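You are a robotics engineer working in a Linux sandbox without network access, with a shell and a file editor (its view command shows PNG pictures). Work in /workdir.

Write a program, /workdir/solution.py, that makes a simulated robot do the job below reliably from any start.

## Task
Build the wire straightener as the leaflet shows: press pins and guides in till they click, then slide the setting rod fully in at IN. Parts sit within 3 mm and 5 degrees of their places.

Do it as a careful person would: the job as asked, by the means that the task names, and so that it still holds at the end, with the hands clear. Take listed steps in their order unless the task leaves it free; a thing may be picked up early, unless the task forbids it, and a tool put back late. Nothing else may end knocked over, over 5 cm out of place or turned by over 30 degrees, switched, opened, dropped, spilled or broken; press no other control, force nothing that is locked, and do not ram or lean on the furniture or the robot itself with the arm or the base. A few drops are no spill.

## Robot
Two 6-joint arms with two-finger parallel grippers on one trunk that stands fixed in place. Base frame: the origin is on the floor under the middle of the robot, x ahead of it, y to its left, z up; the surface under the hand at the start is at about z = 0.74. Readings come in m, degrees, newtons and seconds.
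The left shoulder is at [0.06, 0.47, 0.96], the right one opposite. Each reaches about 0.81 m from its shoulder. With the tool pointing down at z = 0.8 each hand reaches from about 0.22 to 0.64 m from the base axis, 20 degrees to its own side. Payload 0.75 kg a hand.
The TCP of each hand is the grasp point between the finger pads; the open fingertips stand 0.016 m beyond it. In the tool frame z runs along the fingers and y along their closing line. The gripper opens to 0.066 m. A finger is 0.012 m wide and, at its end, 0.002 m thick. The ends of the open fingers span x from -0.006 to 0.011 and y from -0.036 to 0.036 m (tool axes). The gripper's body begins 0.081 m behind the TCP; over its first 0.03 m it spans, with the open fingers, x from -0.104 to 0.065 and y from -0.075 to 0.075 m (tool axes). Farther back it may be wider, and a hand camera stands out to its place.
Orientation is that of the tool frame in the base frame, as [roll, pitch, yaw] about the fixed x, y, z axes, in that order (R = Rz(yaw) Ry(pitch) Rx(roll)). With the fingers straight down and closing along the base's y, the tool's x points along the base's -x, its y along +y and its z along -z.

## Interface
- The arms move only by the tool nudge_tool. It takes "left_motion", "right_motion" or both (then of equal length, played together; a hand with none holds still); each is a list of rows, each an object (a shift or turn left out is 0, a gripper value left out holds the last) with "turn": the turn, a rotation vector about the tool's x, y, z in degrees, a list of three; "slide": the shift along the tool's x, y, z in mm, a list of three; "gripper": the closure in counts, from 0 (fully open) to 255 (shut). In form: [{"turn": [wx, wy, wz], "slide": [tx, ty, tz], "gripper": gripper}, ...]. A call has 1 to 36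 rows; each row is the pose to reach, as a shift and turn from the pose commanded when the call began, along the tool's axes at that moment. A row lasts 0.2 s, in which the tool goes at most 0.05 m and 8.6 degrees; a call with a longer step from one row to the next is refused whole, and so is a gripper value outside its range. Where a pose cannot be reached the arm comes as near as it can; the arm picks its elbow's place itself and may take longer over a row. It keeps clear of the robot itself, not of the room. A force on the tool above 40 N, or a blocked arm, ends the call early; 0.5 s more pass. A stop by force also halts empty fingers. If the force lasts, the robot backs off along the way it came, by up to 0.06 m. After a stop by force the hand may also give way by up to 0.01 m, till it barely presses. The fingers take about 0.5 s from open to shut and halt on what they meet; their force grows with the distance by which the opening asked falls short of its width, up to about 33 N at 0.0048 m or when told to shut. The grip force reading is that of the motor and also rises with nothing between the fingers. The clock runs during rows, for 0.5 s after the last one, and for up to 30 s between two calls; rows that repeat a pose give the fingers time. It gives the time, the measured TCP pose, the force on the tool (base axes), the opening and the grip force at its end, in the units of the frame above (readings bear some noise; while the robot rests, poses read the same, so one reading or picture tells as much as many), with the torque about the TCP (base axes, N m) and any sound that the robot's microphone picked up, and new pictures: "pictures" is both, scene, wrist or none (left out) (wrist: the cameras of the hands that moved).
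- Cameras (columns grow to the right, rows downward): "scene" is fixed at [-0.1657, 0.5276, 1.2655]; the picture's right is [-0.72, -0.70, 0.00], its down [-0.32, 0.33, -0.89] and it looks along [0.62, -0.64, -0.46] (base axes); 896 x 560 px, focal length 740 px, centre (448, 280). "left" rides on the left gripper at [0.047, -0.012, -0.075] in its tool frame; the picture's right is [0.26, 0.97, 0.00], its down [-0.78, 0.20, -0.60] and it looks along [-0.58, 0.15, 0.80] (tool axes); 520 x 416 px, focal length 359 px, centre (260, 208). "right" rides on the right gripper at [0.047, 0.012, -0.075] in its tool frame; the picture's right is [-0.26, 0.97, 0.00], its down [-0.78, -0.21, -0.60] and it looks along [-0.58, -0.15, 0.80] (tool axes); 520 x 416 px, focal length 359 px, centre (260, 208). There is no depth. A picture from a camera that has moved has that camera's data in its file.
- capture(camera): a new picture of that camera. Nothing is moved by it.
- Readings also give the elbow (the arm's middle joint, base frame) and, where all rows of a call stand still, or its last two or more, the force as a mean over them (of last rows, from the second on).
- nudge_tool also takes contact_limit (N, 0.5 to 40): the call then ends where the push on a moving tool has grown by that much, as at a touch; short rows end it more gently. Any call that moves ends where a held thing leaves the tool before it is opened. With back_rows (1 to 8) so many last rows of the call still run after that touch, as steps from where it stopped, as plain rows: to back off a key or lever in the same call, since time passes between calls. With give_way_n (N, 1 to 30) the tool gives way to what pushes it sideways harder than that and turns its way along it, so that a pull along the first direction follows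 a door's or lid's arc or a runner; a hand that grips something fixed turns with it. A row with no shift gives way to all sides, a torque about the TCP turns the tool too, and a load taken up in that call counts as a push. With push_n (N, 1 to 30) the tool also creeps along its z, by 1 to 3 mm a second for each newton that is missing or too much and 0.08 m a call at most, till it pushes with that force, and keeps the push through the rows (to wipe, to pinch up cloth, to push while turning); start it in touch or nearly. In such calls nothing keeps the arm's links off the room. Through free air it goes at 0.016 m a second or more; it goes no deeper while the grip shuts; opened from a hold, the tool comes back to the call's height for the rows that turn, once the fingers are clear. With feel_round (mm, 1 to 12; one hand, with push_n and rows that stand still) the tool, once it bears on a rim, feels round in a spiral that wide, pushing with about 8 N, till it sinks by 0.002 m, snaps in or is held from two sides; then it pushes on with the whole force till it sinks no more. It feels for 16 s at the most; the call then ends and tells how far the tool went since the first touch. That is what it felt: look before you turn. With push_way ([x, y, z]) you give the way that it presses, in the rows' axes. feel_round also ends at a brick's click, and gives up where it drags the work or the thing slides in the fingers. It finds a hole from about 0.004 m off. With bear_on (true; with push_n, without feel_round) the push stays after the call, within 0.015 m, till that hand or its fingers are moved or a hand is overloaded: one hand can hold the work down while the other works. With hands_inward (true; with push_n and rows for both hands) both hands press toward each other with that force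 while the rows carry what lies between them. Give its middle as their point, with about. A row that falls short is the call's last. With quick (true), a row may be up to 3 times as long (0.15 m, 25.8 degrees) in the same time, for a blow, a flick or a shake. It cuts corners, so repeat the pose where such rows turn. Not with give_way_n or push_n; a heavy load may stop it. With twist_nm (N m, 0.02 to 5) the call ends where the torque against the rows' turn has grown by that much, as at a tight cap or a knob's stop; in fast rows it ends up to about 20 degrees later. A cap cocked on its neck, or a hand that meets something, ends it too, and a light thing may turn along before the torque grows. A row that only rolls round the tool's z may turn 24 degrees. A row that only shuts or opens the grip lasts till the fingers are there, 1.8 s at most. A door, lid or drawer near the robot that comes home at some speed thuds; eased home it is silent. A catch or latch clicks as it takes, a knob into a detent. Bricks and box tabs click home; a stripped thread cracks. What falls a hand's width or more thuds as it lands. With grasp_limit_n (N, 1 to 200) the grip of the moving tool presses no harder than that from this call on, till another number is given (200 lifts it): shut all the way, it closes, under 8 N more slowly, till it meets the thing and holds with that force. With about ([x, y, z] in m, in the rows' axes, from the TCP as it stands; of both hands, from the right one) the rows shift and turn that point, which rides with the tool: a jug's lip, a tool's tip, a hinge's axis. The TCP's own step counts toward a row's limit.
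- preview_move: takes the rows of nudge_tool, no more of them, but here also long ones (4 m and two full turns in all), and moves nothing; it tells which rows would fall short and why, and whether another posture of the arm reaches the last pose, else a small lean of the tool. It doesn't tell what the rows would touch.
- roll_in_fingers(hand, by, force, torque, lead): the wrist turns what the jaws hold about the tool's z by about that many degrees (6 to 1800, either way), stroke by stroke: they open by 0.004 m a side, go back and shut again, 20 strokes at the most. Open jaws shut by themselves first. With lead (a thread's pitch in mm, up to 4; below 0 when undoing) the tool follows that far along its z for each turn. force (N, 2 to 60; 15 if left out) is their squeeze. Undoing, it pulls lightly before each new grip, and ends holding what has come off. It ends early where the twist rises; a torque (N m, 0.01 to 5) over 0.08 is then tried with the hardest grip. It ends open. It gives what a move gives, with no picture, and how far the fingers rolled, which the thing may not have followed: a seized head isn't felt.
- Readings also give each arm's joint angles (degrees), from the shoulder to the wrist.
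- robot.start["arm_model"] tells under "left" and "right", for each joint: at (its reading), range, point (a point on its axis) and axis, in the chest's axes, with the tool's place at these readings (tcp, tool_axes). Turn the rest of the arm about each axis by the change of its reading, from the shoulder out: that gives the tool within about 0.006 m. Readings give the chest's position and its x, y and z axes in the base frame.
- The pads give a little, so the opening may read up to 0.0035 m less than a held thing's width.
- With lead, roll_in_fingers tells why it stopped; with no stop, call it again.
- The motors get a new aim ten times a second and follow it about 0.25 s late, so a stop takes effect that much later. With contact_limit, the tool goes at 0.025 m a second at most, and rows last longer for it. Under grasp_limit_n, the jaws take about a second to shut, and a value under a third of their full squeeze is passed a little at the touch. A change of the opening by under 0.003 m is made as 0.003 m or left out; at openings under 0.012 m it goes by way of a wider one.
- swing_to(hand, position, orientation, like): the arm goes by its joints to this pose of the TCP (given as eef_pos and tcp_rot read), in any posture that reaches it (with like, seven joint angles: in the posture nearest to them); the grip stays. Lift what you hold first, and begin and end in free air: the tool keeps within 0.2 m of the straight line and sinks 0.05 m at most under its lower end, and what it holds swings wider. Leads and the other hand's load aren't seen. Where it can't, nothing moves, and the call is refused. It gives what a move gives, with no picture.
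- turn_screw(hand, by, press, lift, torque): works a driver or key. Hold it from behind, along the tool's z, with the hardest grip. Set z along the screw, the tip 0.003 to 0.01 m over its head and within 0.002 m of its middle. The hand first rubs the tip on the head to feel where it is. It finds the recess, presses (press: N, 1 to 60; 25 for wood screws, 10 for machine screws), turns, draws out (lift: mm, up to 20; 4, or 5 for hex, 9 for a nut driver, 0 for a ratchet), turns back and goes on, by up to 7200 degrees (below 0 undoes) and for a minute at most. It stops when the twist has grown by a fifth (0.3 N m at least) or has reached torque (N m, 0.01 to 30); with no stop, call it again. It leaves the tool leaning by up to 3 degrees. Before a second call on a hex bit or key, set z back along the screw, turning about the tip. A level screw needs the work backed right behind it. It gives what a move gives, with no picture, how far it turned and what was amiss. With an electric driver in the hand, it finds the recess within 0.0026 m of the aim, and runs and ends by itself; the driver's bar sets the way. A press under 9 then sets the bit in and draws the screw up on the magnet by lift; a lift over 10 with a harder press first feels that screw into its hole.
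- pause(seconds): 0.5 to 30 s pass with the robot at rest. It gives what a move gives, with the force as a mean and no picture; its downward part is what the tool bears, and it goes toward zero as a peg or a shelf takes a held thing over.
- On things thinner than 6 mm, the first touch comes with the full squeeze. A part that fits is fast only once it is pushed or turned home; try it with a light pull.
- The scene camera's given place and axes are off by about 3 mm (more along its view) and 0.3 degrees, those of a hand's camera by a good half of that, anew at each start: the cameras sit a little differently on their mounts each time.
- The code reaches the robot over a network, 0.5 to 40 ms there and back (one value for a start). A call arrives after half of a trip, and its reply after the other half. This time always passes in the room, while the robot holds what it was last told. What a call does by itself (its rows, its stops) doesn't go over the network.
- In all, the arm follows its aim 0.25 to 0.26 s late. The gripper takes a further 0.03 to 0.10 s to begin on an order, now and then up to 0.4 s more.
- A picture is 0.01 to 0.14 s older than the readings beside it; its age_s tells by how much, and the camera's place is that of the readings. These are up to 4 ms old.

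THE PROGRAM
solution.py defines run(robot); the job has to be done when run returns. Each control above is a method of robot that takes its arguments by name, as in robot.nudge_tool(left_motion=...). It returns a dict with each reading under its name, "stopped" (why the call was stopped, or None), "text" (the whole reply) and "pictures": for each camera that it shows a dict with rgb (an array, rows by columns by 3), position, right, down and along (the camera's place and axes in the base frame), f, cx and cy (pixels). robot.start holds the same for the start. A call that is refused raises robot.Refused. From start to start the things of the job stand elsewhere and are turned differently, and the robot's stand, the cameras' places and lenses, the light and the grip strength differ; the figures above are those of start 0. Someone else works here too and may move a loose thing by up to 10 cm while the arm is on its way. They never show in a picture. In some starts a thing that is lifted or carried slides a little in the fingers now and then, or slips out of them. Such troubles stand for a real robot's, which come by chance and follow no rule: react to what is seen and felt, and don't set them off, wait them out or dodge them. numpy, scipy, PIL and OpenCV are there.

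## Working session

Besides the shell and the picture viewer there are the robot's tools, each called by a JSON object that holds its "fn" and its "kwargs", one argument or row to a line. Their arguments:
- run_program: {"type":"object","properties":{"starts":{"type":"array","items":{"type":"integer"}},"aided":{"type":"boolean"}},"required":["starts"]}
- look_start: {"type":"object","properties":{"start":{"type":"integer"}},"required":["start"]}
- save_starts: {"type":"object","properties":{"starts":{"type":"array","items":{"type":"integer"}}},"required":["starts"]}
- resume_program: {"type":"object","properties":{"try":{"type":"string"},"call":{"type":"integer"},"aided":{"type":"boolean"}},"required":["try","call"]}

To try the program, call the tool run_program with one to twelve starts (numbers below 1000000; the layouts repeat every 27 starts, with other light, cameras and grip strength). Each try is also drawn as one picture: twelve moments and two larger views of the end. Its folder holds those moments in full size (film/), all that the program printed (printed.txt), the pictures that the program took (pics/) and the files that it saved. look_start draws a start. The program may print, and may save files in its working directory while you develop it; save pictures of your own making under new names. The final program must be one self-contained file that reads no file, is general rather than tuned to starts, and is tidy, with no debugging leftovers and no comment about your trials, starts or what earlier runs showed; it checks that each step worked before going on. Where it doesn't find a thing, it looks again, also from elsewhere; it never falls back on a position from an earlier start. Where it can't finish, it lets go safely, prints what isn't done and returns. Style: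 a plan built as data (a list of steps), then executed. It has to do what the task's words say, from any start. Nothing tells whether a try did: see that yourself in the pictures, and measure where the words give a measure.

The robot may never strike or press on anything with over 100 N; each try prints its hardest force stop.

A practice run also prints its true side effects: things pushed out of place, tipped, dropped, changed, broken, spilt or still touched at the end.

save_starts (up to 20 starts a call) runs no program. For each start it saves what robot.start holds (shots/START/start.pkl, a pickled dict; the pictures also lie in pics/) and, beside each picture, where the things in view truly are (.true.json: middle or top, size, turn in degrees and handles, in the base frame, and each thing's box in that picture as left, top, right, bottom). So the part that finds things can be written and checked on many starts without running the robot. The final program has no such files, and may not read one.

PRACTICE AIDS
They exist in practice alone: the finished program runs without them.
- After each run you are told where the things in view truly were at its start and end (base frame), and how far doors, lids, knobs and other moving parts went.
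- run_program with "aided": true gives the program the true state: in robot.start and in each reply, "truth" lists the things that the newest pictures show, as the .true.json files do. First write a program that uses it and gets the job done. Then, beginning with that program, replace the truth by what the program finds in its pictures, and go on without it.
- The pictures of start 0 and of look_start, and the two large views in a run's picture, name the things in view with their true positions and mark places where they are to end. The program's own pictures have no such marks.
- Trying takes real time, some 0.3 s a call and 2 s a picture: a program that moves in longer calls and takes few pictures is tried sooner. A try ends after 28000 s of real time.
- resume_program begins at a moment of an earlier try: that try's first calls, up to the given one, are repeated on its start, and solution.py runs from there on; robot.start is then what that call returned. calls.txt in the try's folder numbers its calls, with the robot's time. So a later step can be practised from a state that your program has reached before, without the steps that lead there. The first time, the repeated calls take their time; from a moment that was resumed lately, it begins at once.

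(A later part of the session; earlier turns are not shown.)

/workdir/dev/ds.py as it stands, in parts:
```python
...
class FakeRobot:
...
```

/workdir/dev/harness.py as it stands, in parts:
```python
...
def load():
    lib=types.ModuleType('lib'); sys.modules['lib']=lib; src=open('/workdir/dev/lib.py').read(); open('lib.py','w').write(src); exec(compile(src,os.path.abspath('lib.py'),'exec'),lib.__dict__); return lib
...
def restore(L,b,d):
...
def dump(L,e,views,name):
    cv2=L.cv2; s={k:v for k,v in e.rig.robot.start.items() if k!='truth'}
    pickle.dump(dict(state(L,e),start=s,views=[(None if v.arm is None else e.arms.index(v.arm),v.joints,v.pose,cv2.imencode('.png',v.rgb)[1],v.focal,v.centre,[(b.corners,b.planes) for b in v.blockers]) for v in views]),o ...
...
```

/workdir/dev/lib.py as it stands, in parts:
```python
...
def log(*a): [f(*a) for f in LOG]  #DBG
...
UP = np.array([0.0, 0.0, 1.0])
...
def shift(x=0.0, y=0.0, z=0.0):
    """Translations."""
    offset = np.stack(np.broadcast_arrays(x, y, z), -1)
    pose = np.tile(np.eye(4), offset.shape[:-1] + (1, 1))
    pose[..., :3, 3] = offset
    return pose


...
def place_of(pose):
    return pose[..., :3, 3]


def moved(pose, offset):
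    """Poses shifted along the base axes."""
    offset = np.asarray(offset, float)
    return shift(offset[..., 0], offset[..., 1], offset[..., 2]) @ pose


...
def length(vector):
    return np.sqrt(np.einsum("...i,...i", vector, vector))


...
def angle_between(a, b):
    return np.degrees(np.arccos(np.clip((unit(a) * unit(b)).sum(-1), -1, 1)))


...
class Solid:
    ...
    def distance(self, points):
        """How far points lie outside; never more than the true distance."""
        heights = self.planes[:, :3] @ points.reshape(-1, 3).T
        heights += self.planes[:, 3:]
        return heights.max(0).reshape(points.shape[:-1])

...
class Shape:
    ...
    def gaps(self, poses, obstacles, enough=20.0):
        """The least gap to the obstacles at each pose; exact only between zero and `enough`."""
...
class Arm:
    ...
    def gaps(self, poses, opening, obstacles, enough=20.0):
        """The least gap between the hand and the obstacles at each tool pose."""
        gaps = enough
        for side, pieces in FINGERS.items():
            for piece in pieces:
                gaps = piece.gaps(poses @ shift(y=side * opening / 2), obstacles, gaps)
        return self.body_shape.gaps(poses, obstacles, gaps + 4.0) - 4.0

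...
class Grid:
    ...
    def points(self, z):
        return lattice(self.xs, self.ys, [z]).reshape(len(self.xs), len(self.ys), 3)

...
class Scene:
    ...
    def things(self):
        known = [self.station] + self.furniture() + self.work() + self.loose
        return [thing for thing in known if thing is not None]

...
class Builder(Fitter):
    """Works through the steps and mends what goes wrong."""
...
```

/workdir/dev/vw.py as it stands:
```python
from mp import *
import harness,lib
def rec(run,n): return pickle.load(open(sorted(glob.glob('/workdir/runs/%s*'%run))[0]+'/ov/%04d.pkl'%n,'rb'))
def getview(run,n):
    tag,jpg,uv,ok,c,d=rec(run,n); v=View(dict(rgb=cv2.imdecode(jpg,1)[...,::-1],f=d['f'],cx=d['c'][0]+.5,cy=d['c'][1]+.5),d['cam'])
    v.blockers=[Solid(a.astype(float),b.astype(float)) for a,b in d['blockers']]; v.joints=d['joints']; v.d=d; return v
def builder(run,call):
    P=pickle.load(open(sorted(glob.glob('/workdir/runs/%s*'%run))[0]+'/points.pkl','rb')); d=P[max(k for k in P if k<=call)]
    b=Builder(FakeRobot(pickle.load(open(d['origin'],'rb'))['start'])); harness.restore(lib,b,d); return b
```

```bash
cd /workdir/dev; export OMP_NUM_THREADS=1; cat > ga.py <<'E'
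from vw import *
import re
np.set_printoptions(precision=1,suppress=True,linewidth=200)
out=[]
for d in sorted(glob.glob('/workdir/runs/02[235]_*')):
    run=d.split('/')[-1]; ms=open(d+'/log.txt').read().split('\nMOVE ')[1:]; CC=pickle.load(open(d+'/calls.pkl','rb')); P=pickle.load(open(d+'/points.pkl','rb'))
    b=Builder(FakeRobot(pickle.load(open(next(iter(P.values()))['origin'],'rb'))['start']))
    for k,m in enumerate(ms,1):
        pre=re.split('SETBACK|gripped',m)[0]; st=[np.array([float(x) for x in s.split()]) for s in re.findall(r'settle \[(.*?)\]',pre)]
        if not st: continue
        call=int(re.search(r'#\d+ c(\d+)',m)[1]); hand=m.split()[1]; harness.restore(lib,b,P[max(c for c in P if c<=call)]); arm=b.arms[hand=='right']
        C=[x for x in CC if call<x[-1]<call+6 and x[0]==hand and x[2]=='follow']
        if len(C)<3: continue
        tool=arm.tool(C[2][5])@shift(*-st[0])
        op=re.search(r'gripped \S+ of \S+ from (\S+)',m.split('SETBACK')[0]); op=float(op[1]) if op else 29.6
        p=np.array([float(x) for x in re.findall(r'-?\d+\.?\d*',m.split(']')[0])]); th=min(b.scene.loose,key=lambda t:length(t.place-p))
        rf=np.array([float(x) for x in re.search(r'refit \w+ \[(.*?)\]',m)[1].split()]); th.pose=moved(th.pose,p+rf-th.place)
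        out.append((run,k,m.split()[0],st,tool,op,th,b.scene,arm.errors.copy(),hand))
pickle.dump(out,open('/workdir/dbg/grasps.pkl','wb')); print(len(out))
E
time python ga.py; cat > gc.py.txt <<'E'
E
rm gc.py.txt; cat > gd.py <<'E'
from vw import *
np.set_printoptions(precision=1,suppress=True,linewidth=200)
G=pickle.load(open('/workdir/dbg/grasps.pkl','rb')); b=builder('025_start1016',900)
S=np.arange(24,0,-3.0)
for run,k,name,st,tool,op,th,sc,err,hand in G:
    arm=b.arms[hand=='right']; arm.errors=err
    obs=[s for t in sc.things() if t is not th for s in t.solids if s.distance(place_of(tool))<150]
    g=arm.gaps(tool@shift(z=-S),op,obs,6.0)
    if g[:-1].min()<2.5 or st[0][2]<-3 or length(st[0])>5.5: print(run,k,name,'miss',st[0],'gaps',g,'tilt %.0f'%angle_between(tool[:3,2],-UP))
E
python gd.py
```

```text
650
022_start15 5 bush miss [ 2.4 -2.4 -0. ] gaps [5.4 5.6 5.5 3.9 3.5 2.8 1.9 0.3] tilt 35
022_start15 7 roller miss [-0.2 -0.8 -0.9] gaps [3.4 2.3 2.1 2.4 2.2 1.1 1.8 0.4] tilt 41
022_start15 11 roller miss [ 1.7  1.4 -0.6] gaps [2.6 2.3 2.4 2.  0.9 1.6 0.  1.2] tilt 46
022_start17 14 pin miss [-0.5  2.1 -6.1] gaps [6.  6.  6.  6.  6.  6.  5.5 5.4] tilt 29
022_start17 15 pin miss [ 1.1 -2.9 -6.4] gaps [6.  6.  6.  6.  4.2 2.  1.7 1.6] tilt 44
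022_start17 16 pin miss [-1.4  3.4 -7.8] gaps [6.  5.7 5.8 5.4 4.  3.3 1.7 1.4] tilt 38
022_start17 17 pin miss [-1.4  2.  -4.9] gaps [6.  6.  6.  5.6 4.6 4.  1.5 1.2] tilt 34
022_start18 16 pin miss [ 0.4 -1.1 -3.9] gaps [6.  6.  3.6 3.6 2.8 2.  2.  1.2] tilt 11
022_start21 9 roller miss [0.  0.5 0.4] gaps [6.  6.  5.6 5.1 3.5 3.9 1.9 2.5] tilt 31
022_start23 7 roller miss [-0.6 -0.7  0.5] gaps [4.4 3.2 2.4 2.6 2.7 1.5 2.  0.6] tilt 42
022_start23 16 pin miss [ 2.1 -0.9  2.1] gaps [-2.4 -0.2  2.   3.6  3.6  3.6  3.6  3.6] tilt 64
022_start24 15 pin miss [-0.9  1.2 -4.6] gaps [6. 6. 6. 6. 6. 6. 6. 6.] tilt 40
022_start26 14 pin miss [-0.3 -0.6  0.9] gaps [6.  5.6 5.7 6.  5.5 2.8 2.1 2.6] tilt 26
022_start31 9 roller miss [ 1.2 -0.3  0.5] gaps [3.6 1.6 2.6 4.8 6.  6.  4.7 2.6] tilt 46
023_start108 11 roller miss [ 0.7 -0.1 -0. ] gaps [5.7 5.4 5.1 3.3 3.8 2.6 1.7 2. ] tilt 32
023_start108 20 guide miss [-0.5  0.7  0. ] gaps [5.5 4.2 3.  1.7 1.5 2.  2.9 1.7] tilt 54
023_start109 5 bush miss [ 0.7 -3.3 -0.3] gaps [6.  6.  4.1 2.2 2.2 1.2 0.3 0.4] tilt 45
023_start109 12 pin miss [ 2.9 -1.4  4.6] gaps [6. 6. 6. 6. 6. 6. 6. 6.] tilt 37
023_start110 21 pin miss [-2.  -2.  -3.4] gaps [4.4 4.4 4.4 3.2 3.2 3.  1.9 1.5] tilt 39
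023_start110 25 guide miss [ 1.6 -2.2 -2.8] gaps [6.  6.  6.  4.9 4.2 3.3 2.1 1.6] tilt 3
023_start111 18 guide miss [-3.6  5.3 -6.1] gaps [4.8 3.4 3.6 3.8 2.5 1.9 3.  1. ] tilt 43
023_start115 5 bush miss [-0.4  1.  -0. ] gaps [6.  6.  5.8 4.6 4.8 4.  2.5 3.7] tilt 32
023_start116 5 bush miss [ 0.5  0.3 -0.1] gaps [6.  6.  6.  6.  5.4 2.9 1.7 1. ] tilt 35
023_start116 17 guide miss [-0.6  0.8 -3.8] gaps [6.  6.  6.  4.2 4.  2.8 1.7 1.4] tilt 29
023_start125 15 pin miss [ 0.6 -2.7 -5.1] gaps [6.  6.  6.  6.  4.  1.8 0.4 0.1] tilt 43
023_start128 8 roller miss [-0.8 -0.3 -0.7] gaps [4.2 4.5 3.2 2.5 2.8 1.2 0.8 1. ] tilt 36
025_start1000 5 bush miss [-0.5 -0.7  0. ] gaps [ 5.8  5.4  3.3  3.1  1.4  1.3  0.3 -0.8] tilt 46
025_start1008 5 bush miss [ 1.2 -0.3 -2.5] gaps [6.  6.  6.  6.  4.6 2.7 2.4 1.1] tilt 5
025_start1008 11 roller miss [ 0.8 -0.2  0.7] gaps [6.  6.  6.  5.1 2.5 2.8 2.1 1.5] tilt 31
025_start1008 16 pin miss [ 0.8  0.3 -0.5] gaps [6.  6.  6.  5.2 2.4 2.2 2.9 3.6] tilt 20
025_start1009 22 guide miss [ 0.7  1.8 -1. ] gaps [6.  5.3 5.5 3.5 3.1 2.4 0.7 1.4] tilt 28
025_start1010 7 roller miss [-0.  -0.1 -1.7] gaps [4.8 3.8 3.9 4.1 3.2 3.2 2.3 2.3] tilt 46
025_start1011 1 roller miss [0.5 0.1 0.7] gaps [4.8 4.8 3.1 4.  1.9 3.6 1.5 1.2] tilt 46
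025_start1011 3 bush miss [-0.6  1.2 -3.5] gaps [6. 6. 6. 6. 6. 6. 6. 6.] tilt 27
025_start1011 9 roller miss [-0.2 -0.2 -0.5] gaps [3.7 4.  3.5 2.2 2.3 2.5 2.1 1.7] tilt 41
025_start1013 4 bush miss [ 0.4  0.5 -0.5] gaps [6.  6.  6.  6.  4.7 2.4 2.  0.7] tilt 40
025_start1016 14 pin miss [ 0.   2.  -4.2] gaps [6.  6.  6.  6.  6.  5.5 5.8 4.9] tilt 29
025_start1016 15 pin miss [-2.3 -5.7 -2.3] gaps [6.  6.  5.7 4.5 2.5 1.5 1.8 0.9] tilt 48
025_start1018 3 bush miss [ 1.8  0.8 -5.6] gaps [6. 6. 6. 6. 6. 6. 6. 6.] tilt 20
real	0m4.608s
user	0m4.234s
sys	0m0.273s
```

```bash
cd /workdir && cmp solution.py old/v24/solution_final.py && echo same && wc solution.py && ls -d */ && ls tries 2>/dev/null | tail -25; grep -n -E "open\(|pickle|import " solution.py
```

```text
same
  2954  17453 147613 solution.py
dbg/
dev/
old/
pics/
runs/
shots/
src/
start0/
10:from collections import Counter
11:from collections.abc import Callable
12:from contextlib import suppress
13:from copy import copy
14:from dataclasses import dataclass
15:from functools import cache, cached_property
16:from itertools import chain, islice, pairwise, product
18:import cv2
19:import numpy as np
20:from scipy.spatial import ConvexHull
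21:from scipy.spatial.transform import Rotation
```

```bash
cd /workdir && ls runs | tail -15; ls runs/026_start1039; ls runs/026_start1039/film; cat runs/026_start1039/printed.txt; cat runs/026_start1042/printed.txt; cat runs/026_start1043/printed.txt
```

```text
025_start1010
025_start1011
025_start1013
025_start1016
025_start1018
026_start1026
026_start1031
026_start1034
026_start1039
026_start1042
026_start1043
026_start1047
026_start1049
026_start1051
026_start1052
calls.txt
film
film.png
pics
printed.txt
solution.py
00_0s.png
01_33s.png
02_102s.png
03_150s.png
04_214s.png
05_330s.png
06_456s.png
07_697s.png
08_823s.png
09_964s.png
10_1188s.png
11_1288s.png
The wire straightener is built; 7 of its 7 pins and guides were heard to click.
The wire straightener is built; 7 of its 7 pins and guides were heard to click.
Not done: press the five axle pins in till they click (1 left).
Not done: press the two wire guides in till they click (2 left).
Not done: make sure that all pins and guides have clicked.
Not done: slide the setting rod fully in at IN.
Not done: make sure that the rod has lifted no pin or guide.
```

View /workdir/runs/026_start1039/film.png

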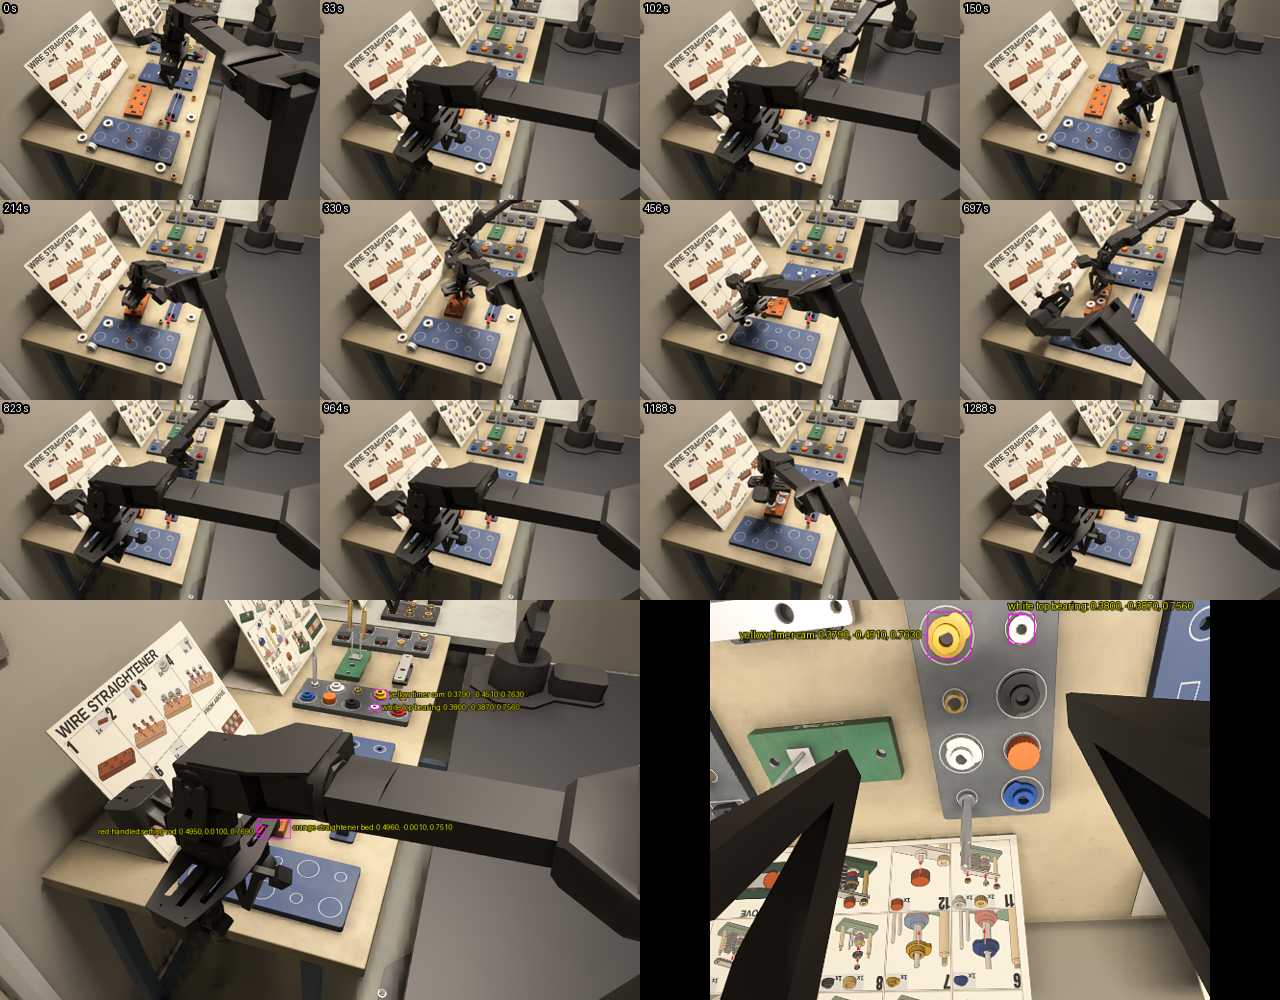

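View /workdir/runs/026_start1042/film.png

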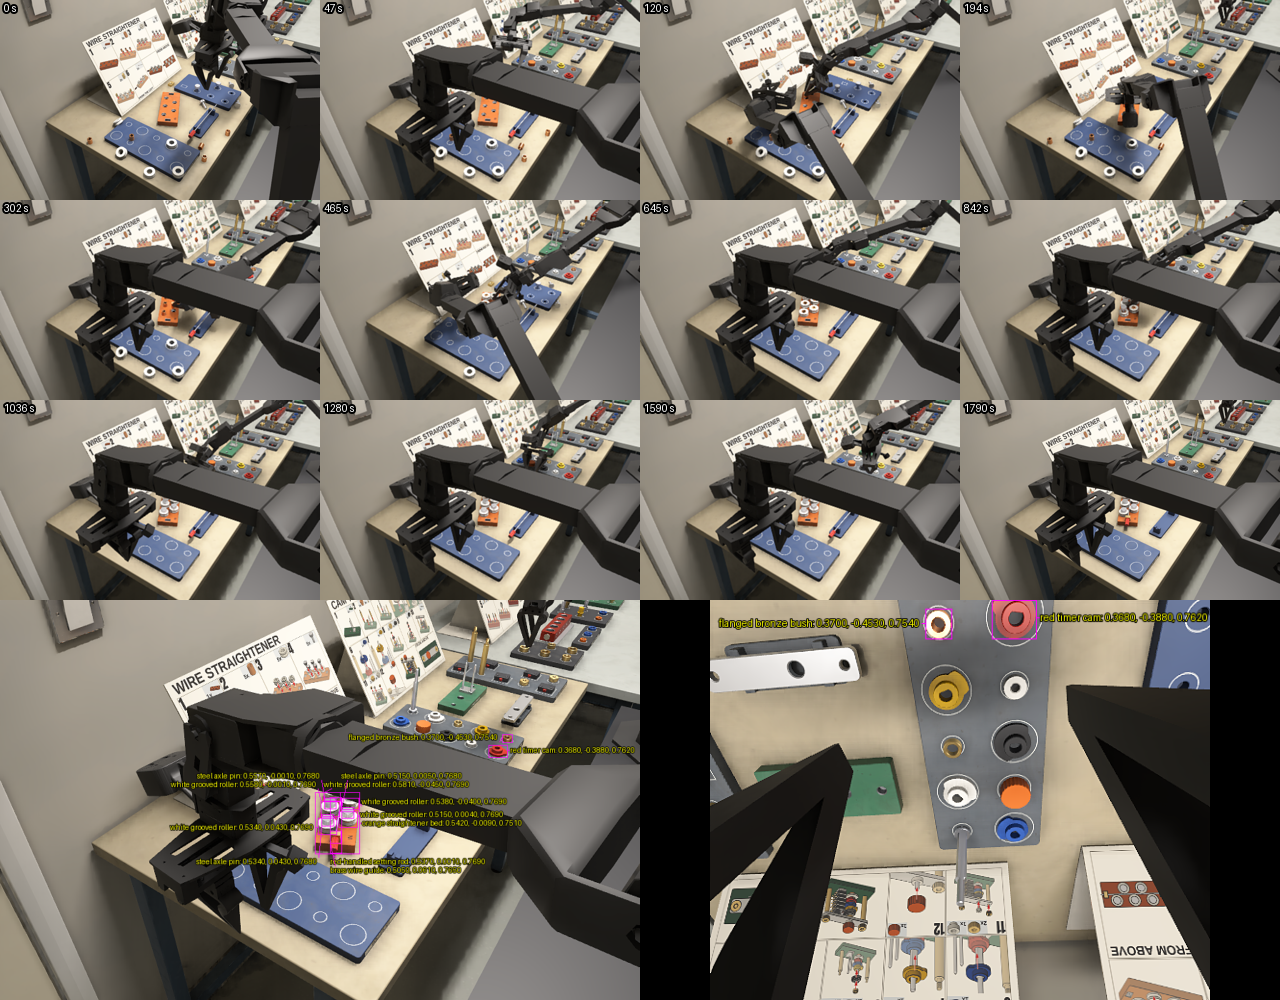

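```bash
cd /workdir && wc -l src/* && cat src/i_grips*
```

```text
   218 src/a_geometry.py
   185 src/b_arm.py
   214 src/c_view.py
   108 src/d_calib.py
   293 src/e_models.py
   243 src/f_motion.py
    73 src/g_survey.py
   305 src/h_find.py
   457 src/i_grips.py
   164 src/k_eyes.py
   528 src/m_work.py
   219 src/z_run.py
  3007 total


# ------------------------------------------------------------------ seats and grips

@dataclass(eq=False)
class Seat:
    """A place in the bed, which its part enters against the place's z."""
    model: Model
    pose: np.ndarray
    depth: float          # from where the part first meets the seat
    bite: float           # how far it has to sink from there to be caught
    way: tuple            # distances from home at which the hand holds the part; at the first it lets go
    leeway: float         # up to which distance from home a part counts as being there
    under: object = None  # the seat that has to be filled before

    @property
    def clicks(self):
        return self.model in (PIN, GUIDE)

    @property
    def lift(self):
        return 20.0 + self.depth * self.pose[Z, Z]

    def stance(self, pose):
        """A part's distance from home, its miss at the seat's mouth and its tilt, from its pose in the bed."""
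        local = invert(self.pose) @ pose
        mouth = self.model.shape.points[:, Z].min() + self.depth
        crossing = place_of(local) + local[:3, Z] * (mouth - local[Z, 3]) / local[Z, Z]
        return local[Z, 3], length(crossing[:2]), angle_between(local[:3, Z], UP)


BUSHES = [Seat(BUSH, shift(x, y, 6.0), 4.0, 2.4, (0.0,), 2.2) for x, y in HOLES]
ROLLERS = [Seat(ROLLER, bush.pose @ shift(z=1.5), 16.0, 3.4, (2.0,), 2.8, bush) for bush in BUSHES]
PINS = [Seat(PIN, roller.under.pose, 30.0, 3.4, (9.0,), 1.8, roller) for roller in ROLLERS]
GUIDES = [Seat(GUIDE, shift(x, 0.0, 3.0), 10.0, 5.0, (3.5,), 1.2) for x in SLOTS]
WIRE_PATH = Seat(ROD, shift(-100.0, 0.0, 7.5) @ turn(Y, -90), 178.0, 6.0, (42.0, 100.0, 156.0, 212.0), 2.0)


@dataclass
class Grips:
    """Poses of the tool in a part's frame, and the turns that leave the part looking the same."""
    poses: np.ndarray
    widths: np.ndarray
    worth: np.ndarray
    seating: np.ndarray   # what a grip is worth for setting the part into the bed
    symmetries: np.ndarray


# Where a part may sit on the pads (tool x and z), and what that is worth.
PAD_PLACES = np.array([(3, 10, 0), (3, 12, -0.6), (3, 13.5, -1.0), (-0.5, 12, -2.5), (6.5, 12, -2.5)])
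PAD = np.array([3.0, 0.0, 10.0])
FINGERTIP = lattice((-2.0, 8.5), (-2.0, 2.0), (16.0,))
NO = -np.inf
LIFT = 30.0
AWKWARD = 4.0   # with no better grip at a seat, the bed is moved

# Levels of care: the least worth of a grip, and the margin to obstacles (mm) and to the joints' ends (degrees).
CHOOSY, MAKESHIFT, TIGHT = (-1.5, 1.5), (NO, 1.5), (NO, -0.5)


def pinches(width, frame=np.eye(4), tilts=range(-180, 180, 15), worth=0.0, best=None):
    """Grips that close along the frame's y; with a best tilt they serve for seating too."""
    tilt, place = combinations(tilts, range(len(PAD_PLACES)))
    x, z, firmness = PAD_PLACES[place].T
    seating = np.full(len(tilt), NO) if best is None else worth + firmness - abs(tilt - best) / 25.0
    return [frame @ turn(Y, 180 - tilt) @ shift(-x, 0.0, -z), np.full(len(tilt), width), worth + firmness, seating]


def from_above(width, lowest, frame=np.eye(4), worth=0.0):
    """Grips for seating, which keep the fingertips at a height in the part's frame."""
    poses, *rest = pinches(width, frame, range(-55, 61, 5), worth, 0.0)
    return [shift(z=lowest - carry(poses, FINGERTIP)[..., Z].min(-1)) @ poses, *rest]


def grips(spin, flips, *families):
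    spins, flip = combinations(np.arange(0, 360, spin), flips)
    return Grips(*map(np.concatenate, zip(*families)), turn(X, flip) @ turn(Z, spins))


ACROSS = (-120, -105, -90, -75, 75, 90, 105, 120)
ENDWISE = turn(X, 90)
GRIPS = {
    BUSH: grips(10, (0, 180), from_above(16, -2.5), from_above(16, 2.0, worth=-2),
                pinches(16, tilts=ACROSS), pinches(20, ENDWISE, [0])),
    ROLLER: grips(10, (0, 180), from_above(34, -6.5), pinches(34, tilts=ACROSS),
                  pinches(34, shift(z=5), range(-45, 46, 15), -2), pinches(15, ENDWISE @ shift(z=9), [0])),
    PIN: grips(10, (0,), from_above(21.6, 10.5), pinches(21.6, shift(z=15), ACROSS),
               pinches(10, shift(z=-3), ACROSS + (-135, 135)), pinches(40, ENDWISE, [0]),
               pinches(10, shift(z=15) @ ENDWISE @ shift(z=11.5), [0], -2)),
    GUIDE: grips(180, (0,), pinches(26.4, ENDWISE), pinches(26.4, shift(y=4) @ ENDWISE, range(-175, 180, 10), -2), *[
        family for width, frame in ((17.6, turn(Z, 0)), (12, turn(Z, 90))) for family in (
            from_above(width, 1.0, frame), from_above(width, 5.0, frame, -2), pinches(width, frame),
            pinches(width, frame @ shift(z=7), worth=-2), pinches(width, frame @ shift(z=-7), worth=-2))]),
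    ROD: grips(10, (0,), pinches(13, shift(z=3), range(-105, -34, 5), best=-65.0),
               pinches(13, tilts=range(-135, 136, 15)))}
SKEWS = shift(*PAD) @ twist(np.pad(lattice((0, -18, 18), [0], (0, -18, 18)), ((0, 0), (3, 0)))) @ shift(*-PAD)


def levelled(model, pose):
    """A round part's pose, spun so that its y is level."""
    if model is GUIDE:
        return pose
    axis = pose[:3, Z]
    return shift(*place_of(pose)) @ turn(Z, heading(axis)) @ turn(Y, angle_between(axis, UP))


def ease(arm, tools, lift, margin):
    """How easily the arm takes each tool pose and lifts from it; NO where it cannot."""
    worth = np.where(tools[..., Z, Z] < -0.45, 3.0, NO)
    for rise in (0.0, lift):
        open_ = worth > NO
        q = arm.joints_for(moved(tools[open_], rise * UP))
        liking = np.minimum(arm.leeway(q) / 4, 3.0 - abs(q[:, 3]) / 40)   # the forearm's roll is soft
        worth[open_] = np.where(arm.can_take(q, margin), np.minimum(worth[open_], liking), NO)
    return worth


BED_ENDS = lattice(SLOTS, [0], [0])
BED_RIM = rectangle(0, 0, -17, 90, 36, 8)[:, :3]
SWAY = 64.0   # the radius of gyration of the bed's friction on the bench


def towed(bed, pivots, ways, legs=6):
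    """The bed's poses while a point of it is drawn along a way, for several such; it swings in like a trailer."""
    poses, hinge = [], shift(*pivots.T)
    for _ in range(legs):
        swing = np.cross(place_of(bed @ hinge) - place_of(bed), ways / legs)[:, Z] / (SWAY ** 2 + length(pivots) ** 2)
        bed = moved(bed @ hinge @ turn(Z, np.degrees(swing)) @ invert(hinge), ways / legs)
        poses.append(bed)
    return np.stack(poses, 1)


def apart(bed, other):
    """How far the bed's ends are from where they are at another pose, as a root mean square."""
    return length(length(carry(bed, BED_ENDS) - carry(other, BED_ENDS))) / np.sqrt(2)


def room_at(points, things):
    """For each set of points, how near it comes to some things."""
    gaps = [solid.distance(points).min(-1) for thing in things for solid in thing.solids]
    return np.min([np.full(points.shape[:-2], np.inf), *gaps], 0)


@dataclass
class Move:
    """One hand takes a part to a pose."""
    worth: float
    arm: Arm
    thing: Thing
    approach: np.ndarray   # the tool in the part's frame as the fingers shut
    held: np.ndarray       # the part in the tool's frame after that
    width: float
    stop: np.ndarray       # where the part is put down on its way; None if it goes into the bed


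# ------------------------------------------------------------------ planning

class Planner:
    """Chooses parts, hands and grips."""

    def __init__(self, arms, scene):
        self.arms, self.scene = arms, scene
        self.least, self.margin = CHOOSY
        self.shunned = []   # arms with tool poses that led to a setback

    def rate(self, arm, tools, widths, obstacles, lift):
        """Ease of each tool pose plus the room that the hand has there; NO where it does not fit."""
        worth = ease(arm, tools, lift, self.margin)
        widths = np.broadcast_to(widths, worth.shape)
        tests = (1.5, 4, self.margin, 0.8), (1.5, 12, NO, 0.4), (15, 4, self.margin, 0.2)
        for width in np.unique(widths):
            for rise, extra, least, weight in tests:
                chosen = (worth > NO) & (widths == width)
                gaps = arm.gaps(moved(tools[chosen], rise * UP), width + extra, obstacles, 5.0)
                worth[chosen] += np.where(gaps > least, weight * np.clip(gaps, 0, 5), NO)
        for pose in (pose for owner, pose in self.shunned if owner is arm):
            alike = tools[..., :3, Z] @ pose[:3, Z] + abs(tools[..., :3, Y] @ pose[:3, Y]) > 1.85
            worth[alike & (length(place_of(tools) - place_of(pose)) < 25)] -= 4.0 if self.least == NO else np.inf
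        return worth

    def along(self, arm, way, local, widths, lift):
        """The worth of tool poses in a part's frame all along a way: its poses, each with the things to ignore."""
        worth = np.full(local.shape[:-2], np.inf)
        widths = np.broadcast_to(widths, worth.shape)
        for pose, *without in way:
            open_ = worth > NO
            obstacles = self.scene.near(place_of(pose), 200.0, *without)
            worth[open_] = np.minimum(worth[open_], self.rate(arm, pose @ local[open_], widths[open_], obstacles, lift))
        return worth

    def options(self, arm, model, way, chosen=True, lift=LIFT, skew=np.eye(4), extra=0.0):
        """Each grip's worth on a part that goes a way, and the tool's pose in the part's frame."""
        table = GRIPS[model]
        local = table.symmetries @ table.poses[:, None] @ skew
        chosen = chosen & (table.worth > self.least)
        worth = np.full(local.shape[:2], NO)
        worth[chosen] = self.along(arm, way, local[chosen], table.widths[chosen, None] + extra, lift)
        return worth.max(1), local[np.arange(len(local)), worth.argmax(1)]

    def picks(self, thing):
        """For each arm, the options on a loose part; a guide also squares itself in fingers that come askew."""
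        clearance = self.scene.clearance(thing)
        thing.pose = moved(levelled(thing.model, thing.pose), -clearance * (abs(clearance) < 2.5) * UP)
        way = [(thing.pose, thing)]
        picks = {arm: self.options(arm, thing.model, way) for arm in self.arms}
        if thing.model is GUIDE and self.least == NO:
            for (arm, (worth, local)), skew in product(picks.items(), SKEWS[1:]):
                other, askew = self.options(arm, GUIDE, way, skew=skew, extra=4.0)
                better = other - 4.0 > worth
                worth[better], local[better] = other[better] - 4.0, askew[better]
        return picks

    def way_into(self, seat):
        rods = [thing for thing in self.scene.loose if thing.model is seat.model is ROD]
        return [(self.scene.bed.pose @ seat.pose @ shift(z=left), *rods) for left in seat.way]

    def seatings(self, seat):
        """For each arm, each grip's worth at a seat."""
        table, way = GRIPS[seat.model], self.way_into(seat)
        last, *without = way[0]
        gaps = seat.model.shape.gaps(last @ shift(z=np.arange(0, max(seat.way[-1], seat.depth) + 8, 8)),
                                     self.scene.solids(*self.scene.work(), *without))
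        blocked = gaps.min() < (4.0 if seat.model is ROD else 0.5)
        chosen = (table.seating > NO) & (not blocked)
        return {arm: table.seating + self.options(arm, seat.model, way, chosen, seat.lift)[0] for arm in self.arms}

    def direct(self, thing, picks, seatings, stop=None):
        moves, table = [], GRIPS[thing.model]
        for arm, (worth, local) in picks.items():
            best = np.argmax(worth + seatings[arm])
            moves.append(Move(worth[best] + seatings[arm][best], arm, thing, local[best],
                              invert(table.poses[best]), table.widths[best], stop))
        return max(moves, key=lambda move: move.worth)

    def delivery(self, arm, part, width, way, lift=LIFT):
        """The best turn of a part in hand, of those that leave it the same, for going a way; None if none does."""
        turns = GRIPS[part.model].symmetries
        for self.least, self.margin in (MAKESHIFT, TIGHT):
            worth = self.along(arm, way, turns @ invert(part.pose), width, lift)
            if worth.max() > NO:
                return turns[worth.argmax()]
        return None

    def free_spots(self, *without):
        """Level places with room around them, and how much."""
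        scene = self.scene
        spots = scene.middle + lattice(np.arange(-200, 201, 10), np.arange(-300, 301, 10), [0])
        spots[:, Z] = scene.ground(spots)
        room = np.where(scene.ours(spots, 45.0) & np.isin(spots[:, Z], (BENCH, TRAY_TOP))
                        & (scene.ground(spots[:, None] + square(24, 24)) == spots[:, Z:]).all(1), 60.0, 0.0)
        for solid in scene.solids(*without):
            higher = solid.corners[:, Z].max() > spots[:, Z] + 1
            room[higher] = np.minimum(room[higher], solid.distance(spots[higher] + 10 * UP))
        for socket in carry(scene.trays[1].pose, np.pad(PIN_SOCKETS, ((0, 0), (0, 1)))):
            room[length(spots - socket) < 30] = 0.0
        chosen = []
        for k in np.argsort(-room)[:np.count_nonzero(room > 26)]:
            if (length(spots[chosen] - spots[k]) > 35).all():
                chosen.append(k)
        return spots[chosen], room[chosen]

    def has_room(self, model, poses, *without):
        """Which poses leave a part clear of other things, all over one top and away from the bench's edge."""
        points = carry(poses, model.shape.points[::3])
        grounds = self.scene.ground(points)
        return ((grounds == grounds[:, :1]).all(-1) & self.scene.ours(points, 15.0).all(-1)
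                & (model.shape.gaps(moved(poses, 3.0 * UP), self.scene.solids(*without), 2.0) > 1.0))

    def stops(self, model, spots, *without):
        """For each steady way to lie: that pose, level poses at the spots to carry it, and their spots."""
        for height, tilt, roll, period in model.rests:
            if tilt != 180 and (model is not PIN or tilt):
                spot, yaw = combinations(np.arange(len(spots)), np.arange(0, period, 20))
                places = shift(*spots[spot].T) @ turn(Z, yaw)
                rest = shift(z=height) @ turn(Y, tilt) @ turn(Z, roll)
                fits = self.has_room(model, places @ rest, *without)
                yield rest, places[fits], spot[fits]

    def prospects(self, model, rest, stops, worths):
        """For each stop, roughly the best that some arm makes of it with the grips it may use."""
        table = GRIPS[model]
        floor = [box((-500, 500), (-500, 500), (-50, 0))]
        best = np.full(len(stops), NO)
        for arm, worth in worths.items():
            kinds, spins = combinations(np.flatnonzero(worth > NO), np.arange(len(table.symmetries)))
            tools = rest @ table.symmetries[spins] @ table.poses[kinds]
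            fine = tools[:, Z, Z] < -0.45
            for width in np.unique(table.widths[kinds]):
                chosen = fine & (table.widths[kinds] == width)
                fine[chosen] = arm.gaps(tools[chosen], width + 8, floor, 1.0) > 0.3
            ranked = np.flatnonzero(fine)[np.argsort(-worth[kinds[fine]])]
            ranked = ranked[::1 + len(ranked) * len(stops) // 30000]
            if ranked.size:
                ways = ease(arm, stops[:, None] @ tools[ranked], LIFT, self.margin) + worth[kinds[ranked]]
                best = np.maximum(best, ways.max(1))
        return best

    def by_way_of_stop(self, thing, picks, seatings=None):
        """The move to a place on the bench, from where the part can be seated if that is asked for."""
        model, table = thing.model, GRIPS[thing.model]
        spots, room = self.free_spots(thing)
        firsts = {arm: worth + table.worth for arm, (worth, _) in picks.items()}
        stops = []
        for rest, places, spot in self.stops(model, spots, thing):
            worth = self.prospects(model, rest, places, firsts) + room[spot] / 15
            worth -= length(spots[spot] - thing.place) / 200 + 5.0 * (model in (BUSH, ROLLER)) * (rest[Z, Z] < 0.5)
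            if seatings is not None:
                fine = worth > NO
                worth[fine] += self.prospects(model, rest, places[fine], seatings)
            for k in np.unique(spot[worth > NO]):
                best = np.argmax(np.where(spot == k, worth, NO))
                stops.append((worth[best], places[best] @ rest))
        moves = []
        for rough, stop in sorted(stops, key=lambda pair: -pair[0])[:12]:
            there = {arm: self.options(arm, model, [(stop, thing)], (firsts[arm] > NO) | (
                seatings is not None and seatings[arm] > NO)) for arm in self.arms}
            move = self.direct(thing, picks, {arm: table.worth + there[arm][0] for arm in self.arms}, stop)
            onward = 0.0 if seatings is None else self.direct(thing, there, seatings).worth
            move.worth = (move.worth + onward + rough) / 3
            moves += [move] if move.worth > NO else []
            if len(moves) == 3:
                break
        return max(moves, key=lambda move: move.worth, default=None)

    def toward(self, seat):
        """Moves that take a part to a seat: straight there, by one stop, by two."""
        seatings, table = self.seatings(seat), GRIPS[seat.model]
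        if max(worth.max() for worth in seatings.values()) == NO:
            return
        picks = {thing: self.picks(thing) for thing in self.scene.loose if thing.model is seat.model}
        move = max((self.direct(thing, picks[thing], seatings) for thing in picks), key=lambda move: move.worth)
        yield move if move.worth > NO else None
        firsts = {thing: max(worth.max() for worth, _ in picks[thing].values()) for thing in picks}
        things = [thing for thing in sorted(picks, key=firsts.get, reverse=True) if firsts[thing] > NO]
        for thing in things:
            yield self.by_way_of_stop(thing, picks[thing], seatings)
        steep = np.where(table.seating > table.worth - 1.85, table.worth, NO)
        for thing in things if self.least == NO else ():
            yield self.by_way_of_stop(thing, picks[thing], dict.fromkeys(self.arms, steep))

    def plan(self, seat):
        """The next move toward filling a seat, if need be one that takes another part out of the way."""
        wanted = np.array([thing.place for thing in self.scene.loose if thing.model is seat.model])
        if not len(wanted):
            raise Missing(self.scene.bed.place)
        strays = [thing for thing in self.scene.loose if thing.place[Z] > BED_TOP
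                  and BED_TOP in self.scene.ground(carry(thing.pose, thing.model.core))]
        for self.least, self.margin in (CHOOSY, MAKESHIFT, TIGHT):
            moves = chain((self.by_way_of_stop(stray, self.picks(stray)) for stray in strays), self.toward(seat))
            move = next(filter(None, moves), None)
            if move:
                return move
        for other in self.scene.loose:
            by_seat = length(place_of(self.scene.bed.pose @ seat.pose) - other.place) < 70
            by_part = other.model is not seat.model and length(wanted - other.place).min() < 70
            if other.model is not ROD and (by_seat or by_part):
                move = self.by_way_of_stop(other, self.picks(other))
                if move:
                    return move
        raise Setback("no grip takes a %s to its seat" % seat.model.name)

    def clearing(self):
        """A move for a part by the bed that no grip could take once the bed has filled up, or None."""
        scene, (self.least, self.margin) = self.scene, MAKESHIFT
        for thing in scene.loose:
            if thing.model is not ROD and scene.bed.solids[0].distance(thing.place) < 90:
                picks, fitted = self.picks(thing), scene.fitted
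                scene.fitted = {seat: Thing(seat.model, scene.bed.pose @ seat.pose) for seat in BUSHES
                                + ROLLERS * (thing.model is not BUSH) + PINS * (thing.model in (PIN, GUIDE))}
                hemmed = max(worth.max() for worth, _ in self.picks(thing).values()) == NO
                move = self.by_way_of_stop(thing, picks) if hemmed else None
                scene.fitted = fitted
                if move:
                    return move
        return None

    def any_stop(self, arm, part, width):
        """The nearest pose on the bench in which the hand can leave the part that it holds."""
        spots, _ = self.free_spots()
        as_held = shift(*-place_of(arm.tool() @ part.pose)) @ arm.tool() @ part.pose
        as_held = moved(as_held, -carry(as_held, part.model.shape.points)[:, Z].min() * UP)
        spots = spots[np.argsort(length(spots - arm.point(PAD)))]
        lying = [places @ rest for rest, places, _ in self.stops(part.model, spots)]
        as_held, turns = moved(as_held, spots), GRIPS[part.model].symmetries
        for drop, stops in product((0.0, 3.0, 6.0), lying + [as_held[self.has_room(part.model, as_held)]]):
            stops = moved(stops, drop * UP)
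            for stop in stops[(ease(arm, stops[:, None] @ turns @ invert(part.pose), LIFT, 4.0) > NO).any(-1)][:40]:
                if self.delivery(arm, part, width, [(stop,)]) is not None:
                    return stop
        raise Setback("there is no place to put the %s down" % part.model.name)

    def regrip(self, thing, way, arms):
        """The best grip of some arms on a part that stands in the bed, for taking it along a way."""
        table, (self.least, self.margin) = GRIPS[thing.model], MAKESHIFT
        picks = {arm: self.options(arm, thing.model, way, table.seating > NO, 20.0) for arm in arms}
        return self.direct(thing, picks, dict.fromkeys(self.arms, table.seating))

    def presser(self, seat):
        """The arm, the tool's pose and its point with which the shut fingertips best press a part toward home."""
        thing, (self.least, self.margin) = self.scene.fitted[seat], MAKESHIFT
        tilt, lean, spin = combinations(np.arange(0, 61, 10), np.arange(0, 360, 20), np.arange(0, 360, 20))
        local = turn(Z, lean) @ turn(Y, 180 - tilt) @ turn(Z, spin)
        heights = carry(local, FINGERTIP)[..., Z]
        low = np.exp(heights.min(-1, keepdims=True) - heights)
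        tips = low @ FINGERTIP / low.sum(-1, keepdims=True)
        local = shift(z=seat.model.shape.points[:, Z].max()) @ local @ shift(*-tips.T)
        way, tools, worth = [(thing.pose, thing), (self.scene.bed.pose @ seat.pose, thing)], thing.pose @ local, []
        for arm in self.arms:
            q = arm.joints_for(tools)
            twisting = np.cross(arm.frames(q)[1][:, :3, Z], tools[:, :3, Z]) @ thing.pose[:3, Z]   # the forearm's roll
            worth.append(self.along(arm, way, local, 0.0, LIFT) - tilt / 8
                         - np.nan_to_num(4.0 * abs(twisting) + abs(q - arm.joints).max(-1) / 100))
        if np.max(worth) == NO:
            raise Setback("the %s cannot be pressed" % thing.model.name)
        hand, best = divmod(np.argmax(worth), len(tools))
        return self.arms[hand], tools[best], tips[best]

    def awkward(self, seat, bed):
        """Whether a seat is hard to get at with the bed at a pose, even with no part lying about."""
        there = Planner(self.arms, self.scene.imagined(bed))
        there.shunned = self.shunned
        return max(worth.max() for worth in there.seatings(seat).values()) < AWKWARD

    def handy_pose(self):
        """The nearest pose for the bed, in the open between the trays, at which no empty seat is awkward."""
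        scene = self.scene
        spots = scene.middle + lattice(np.arange(10, 80, 5), np.arange(-30, 31, 5), [12])
        room = room_at(spots[:, None], scene.furniture())
        x, y, _ = spots[np.argmax(np.minimum(room, 104) + 0.05 * room - 0.1 * spots[:, X])]
        nearer, yaw = combinations((0, 20), (-90, -75, -105, 55, 70, 120))
        poses = flat_pose(x - nearer, y, BED_TOP, yaw)
        for pose in poses[np.argsort(apart(poses, scene.bed.pose) + 20.0 * (yaw > 0))]:
            if room_at(carry(pose, BED_RIM), scene.furniture()) > 10.0 and not any(
                    self.awkward(seat, pose) for seat in GUIDES + [WIRE_PATH] if seat not in scene.fitted):
                return pose
        return poses[0]

    def haul(self):
        """A grip on an end roller or its pin, and the bed's poses as it is drawn toward the handy pose; or None."""
        scene, goal = self.scene, self.handy_pose()
        end, hand, bearing, reach = combinations((0, -1), (0, 1), np.arange(0, 360, 15), (25, 45, 65))
        pivots = np.array([place_of(ROLLERS[k].pose) for k in end])
        beds = towed(scene.bed.pose, pivots, reach[:, None] * turn(Z, bearing)[:, :3, X])
        outward = heading(carry(scene.bed.pose, pivots) - np.array([arm.shoulder for arm in self.arms])[hand])
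        strength = 1.0 - 0.8 * np.sin(np.radians(bearing - outward)) ** 4   # an arm is soft across its reach
        gains = strength * (apart(scene.bed.pose, goal) - apart(beds[:, -1], goal))
        for things, loss in ((scene.furniture(), np.inf), (scene.loose, 6.0)):
            least = min(5.0, room_at(carry(scene.bed.pose, BED_RIM), things) - 0.5)
            gains[room_at(carry(beds, BED_RIM), things).min(-1) < least] -= loss
        for k in np.argsort(-gains)[:np.count_nonzero(gains > 1.5)]:
            for seat, least in ((ROLLERS[end[k]], 2.5), (PINS[end[k]], 1.0)):   # drawn low down, the bed tips less
                thing = scene.fitted[seat]
                way = [(thing.pose, thing)] + [(bed @ seat.pose, *scene.work()) for bed in beds[k]]
                move = self.regrip(thing, way, [self.arms[hand[k]]])
                if move.worth > least:
                    return move, beds[k]
        return None
```

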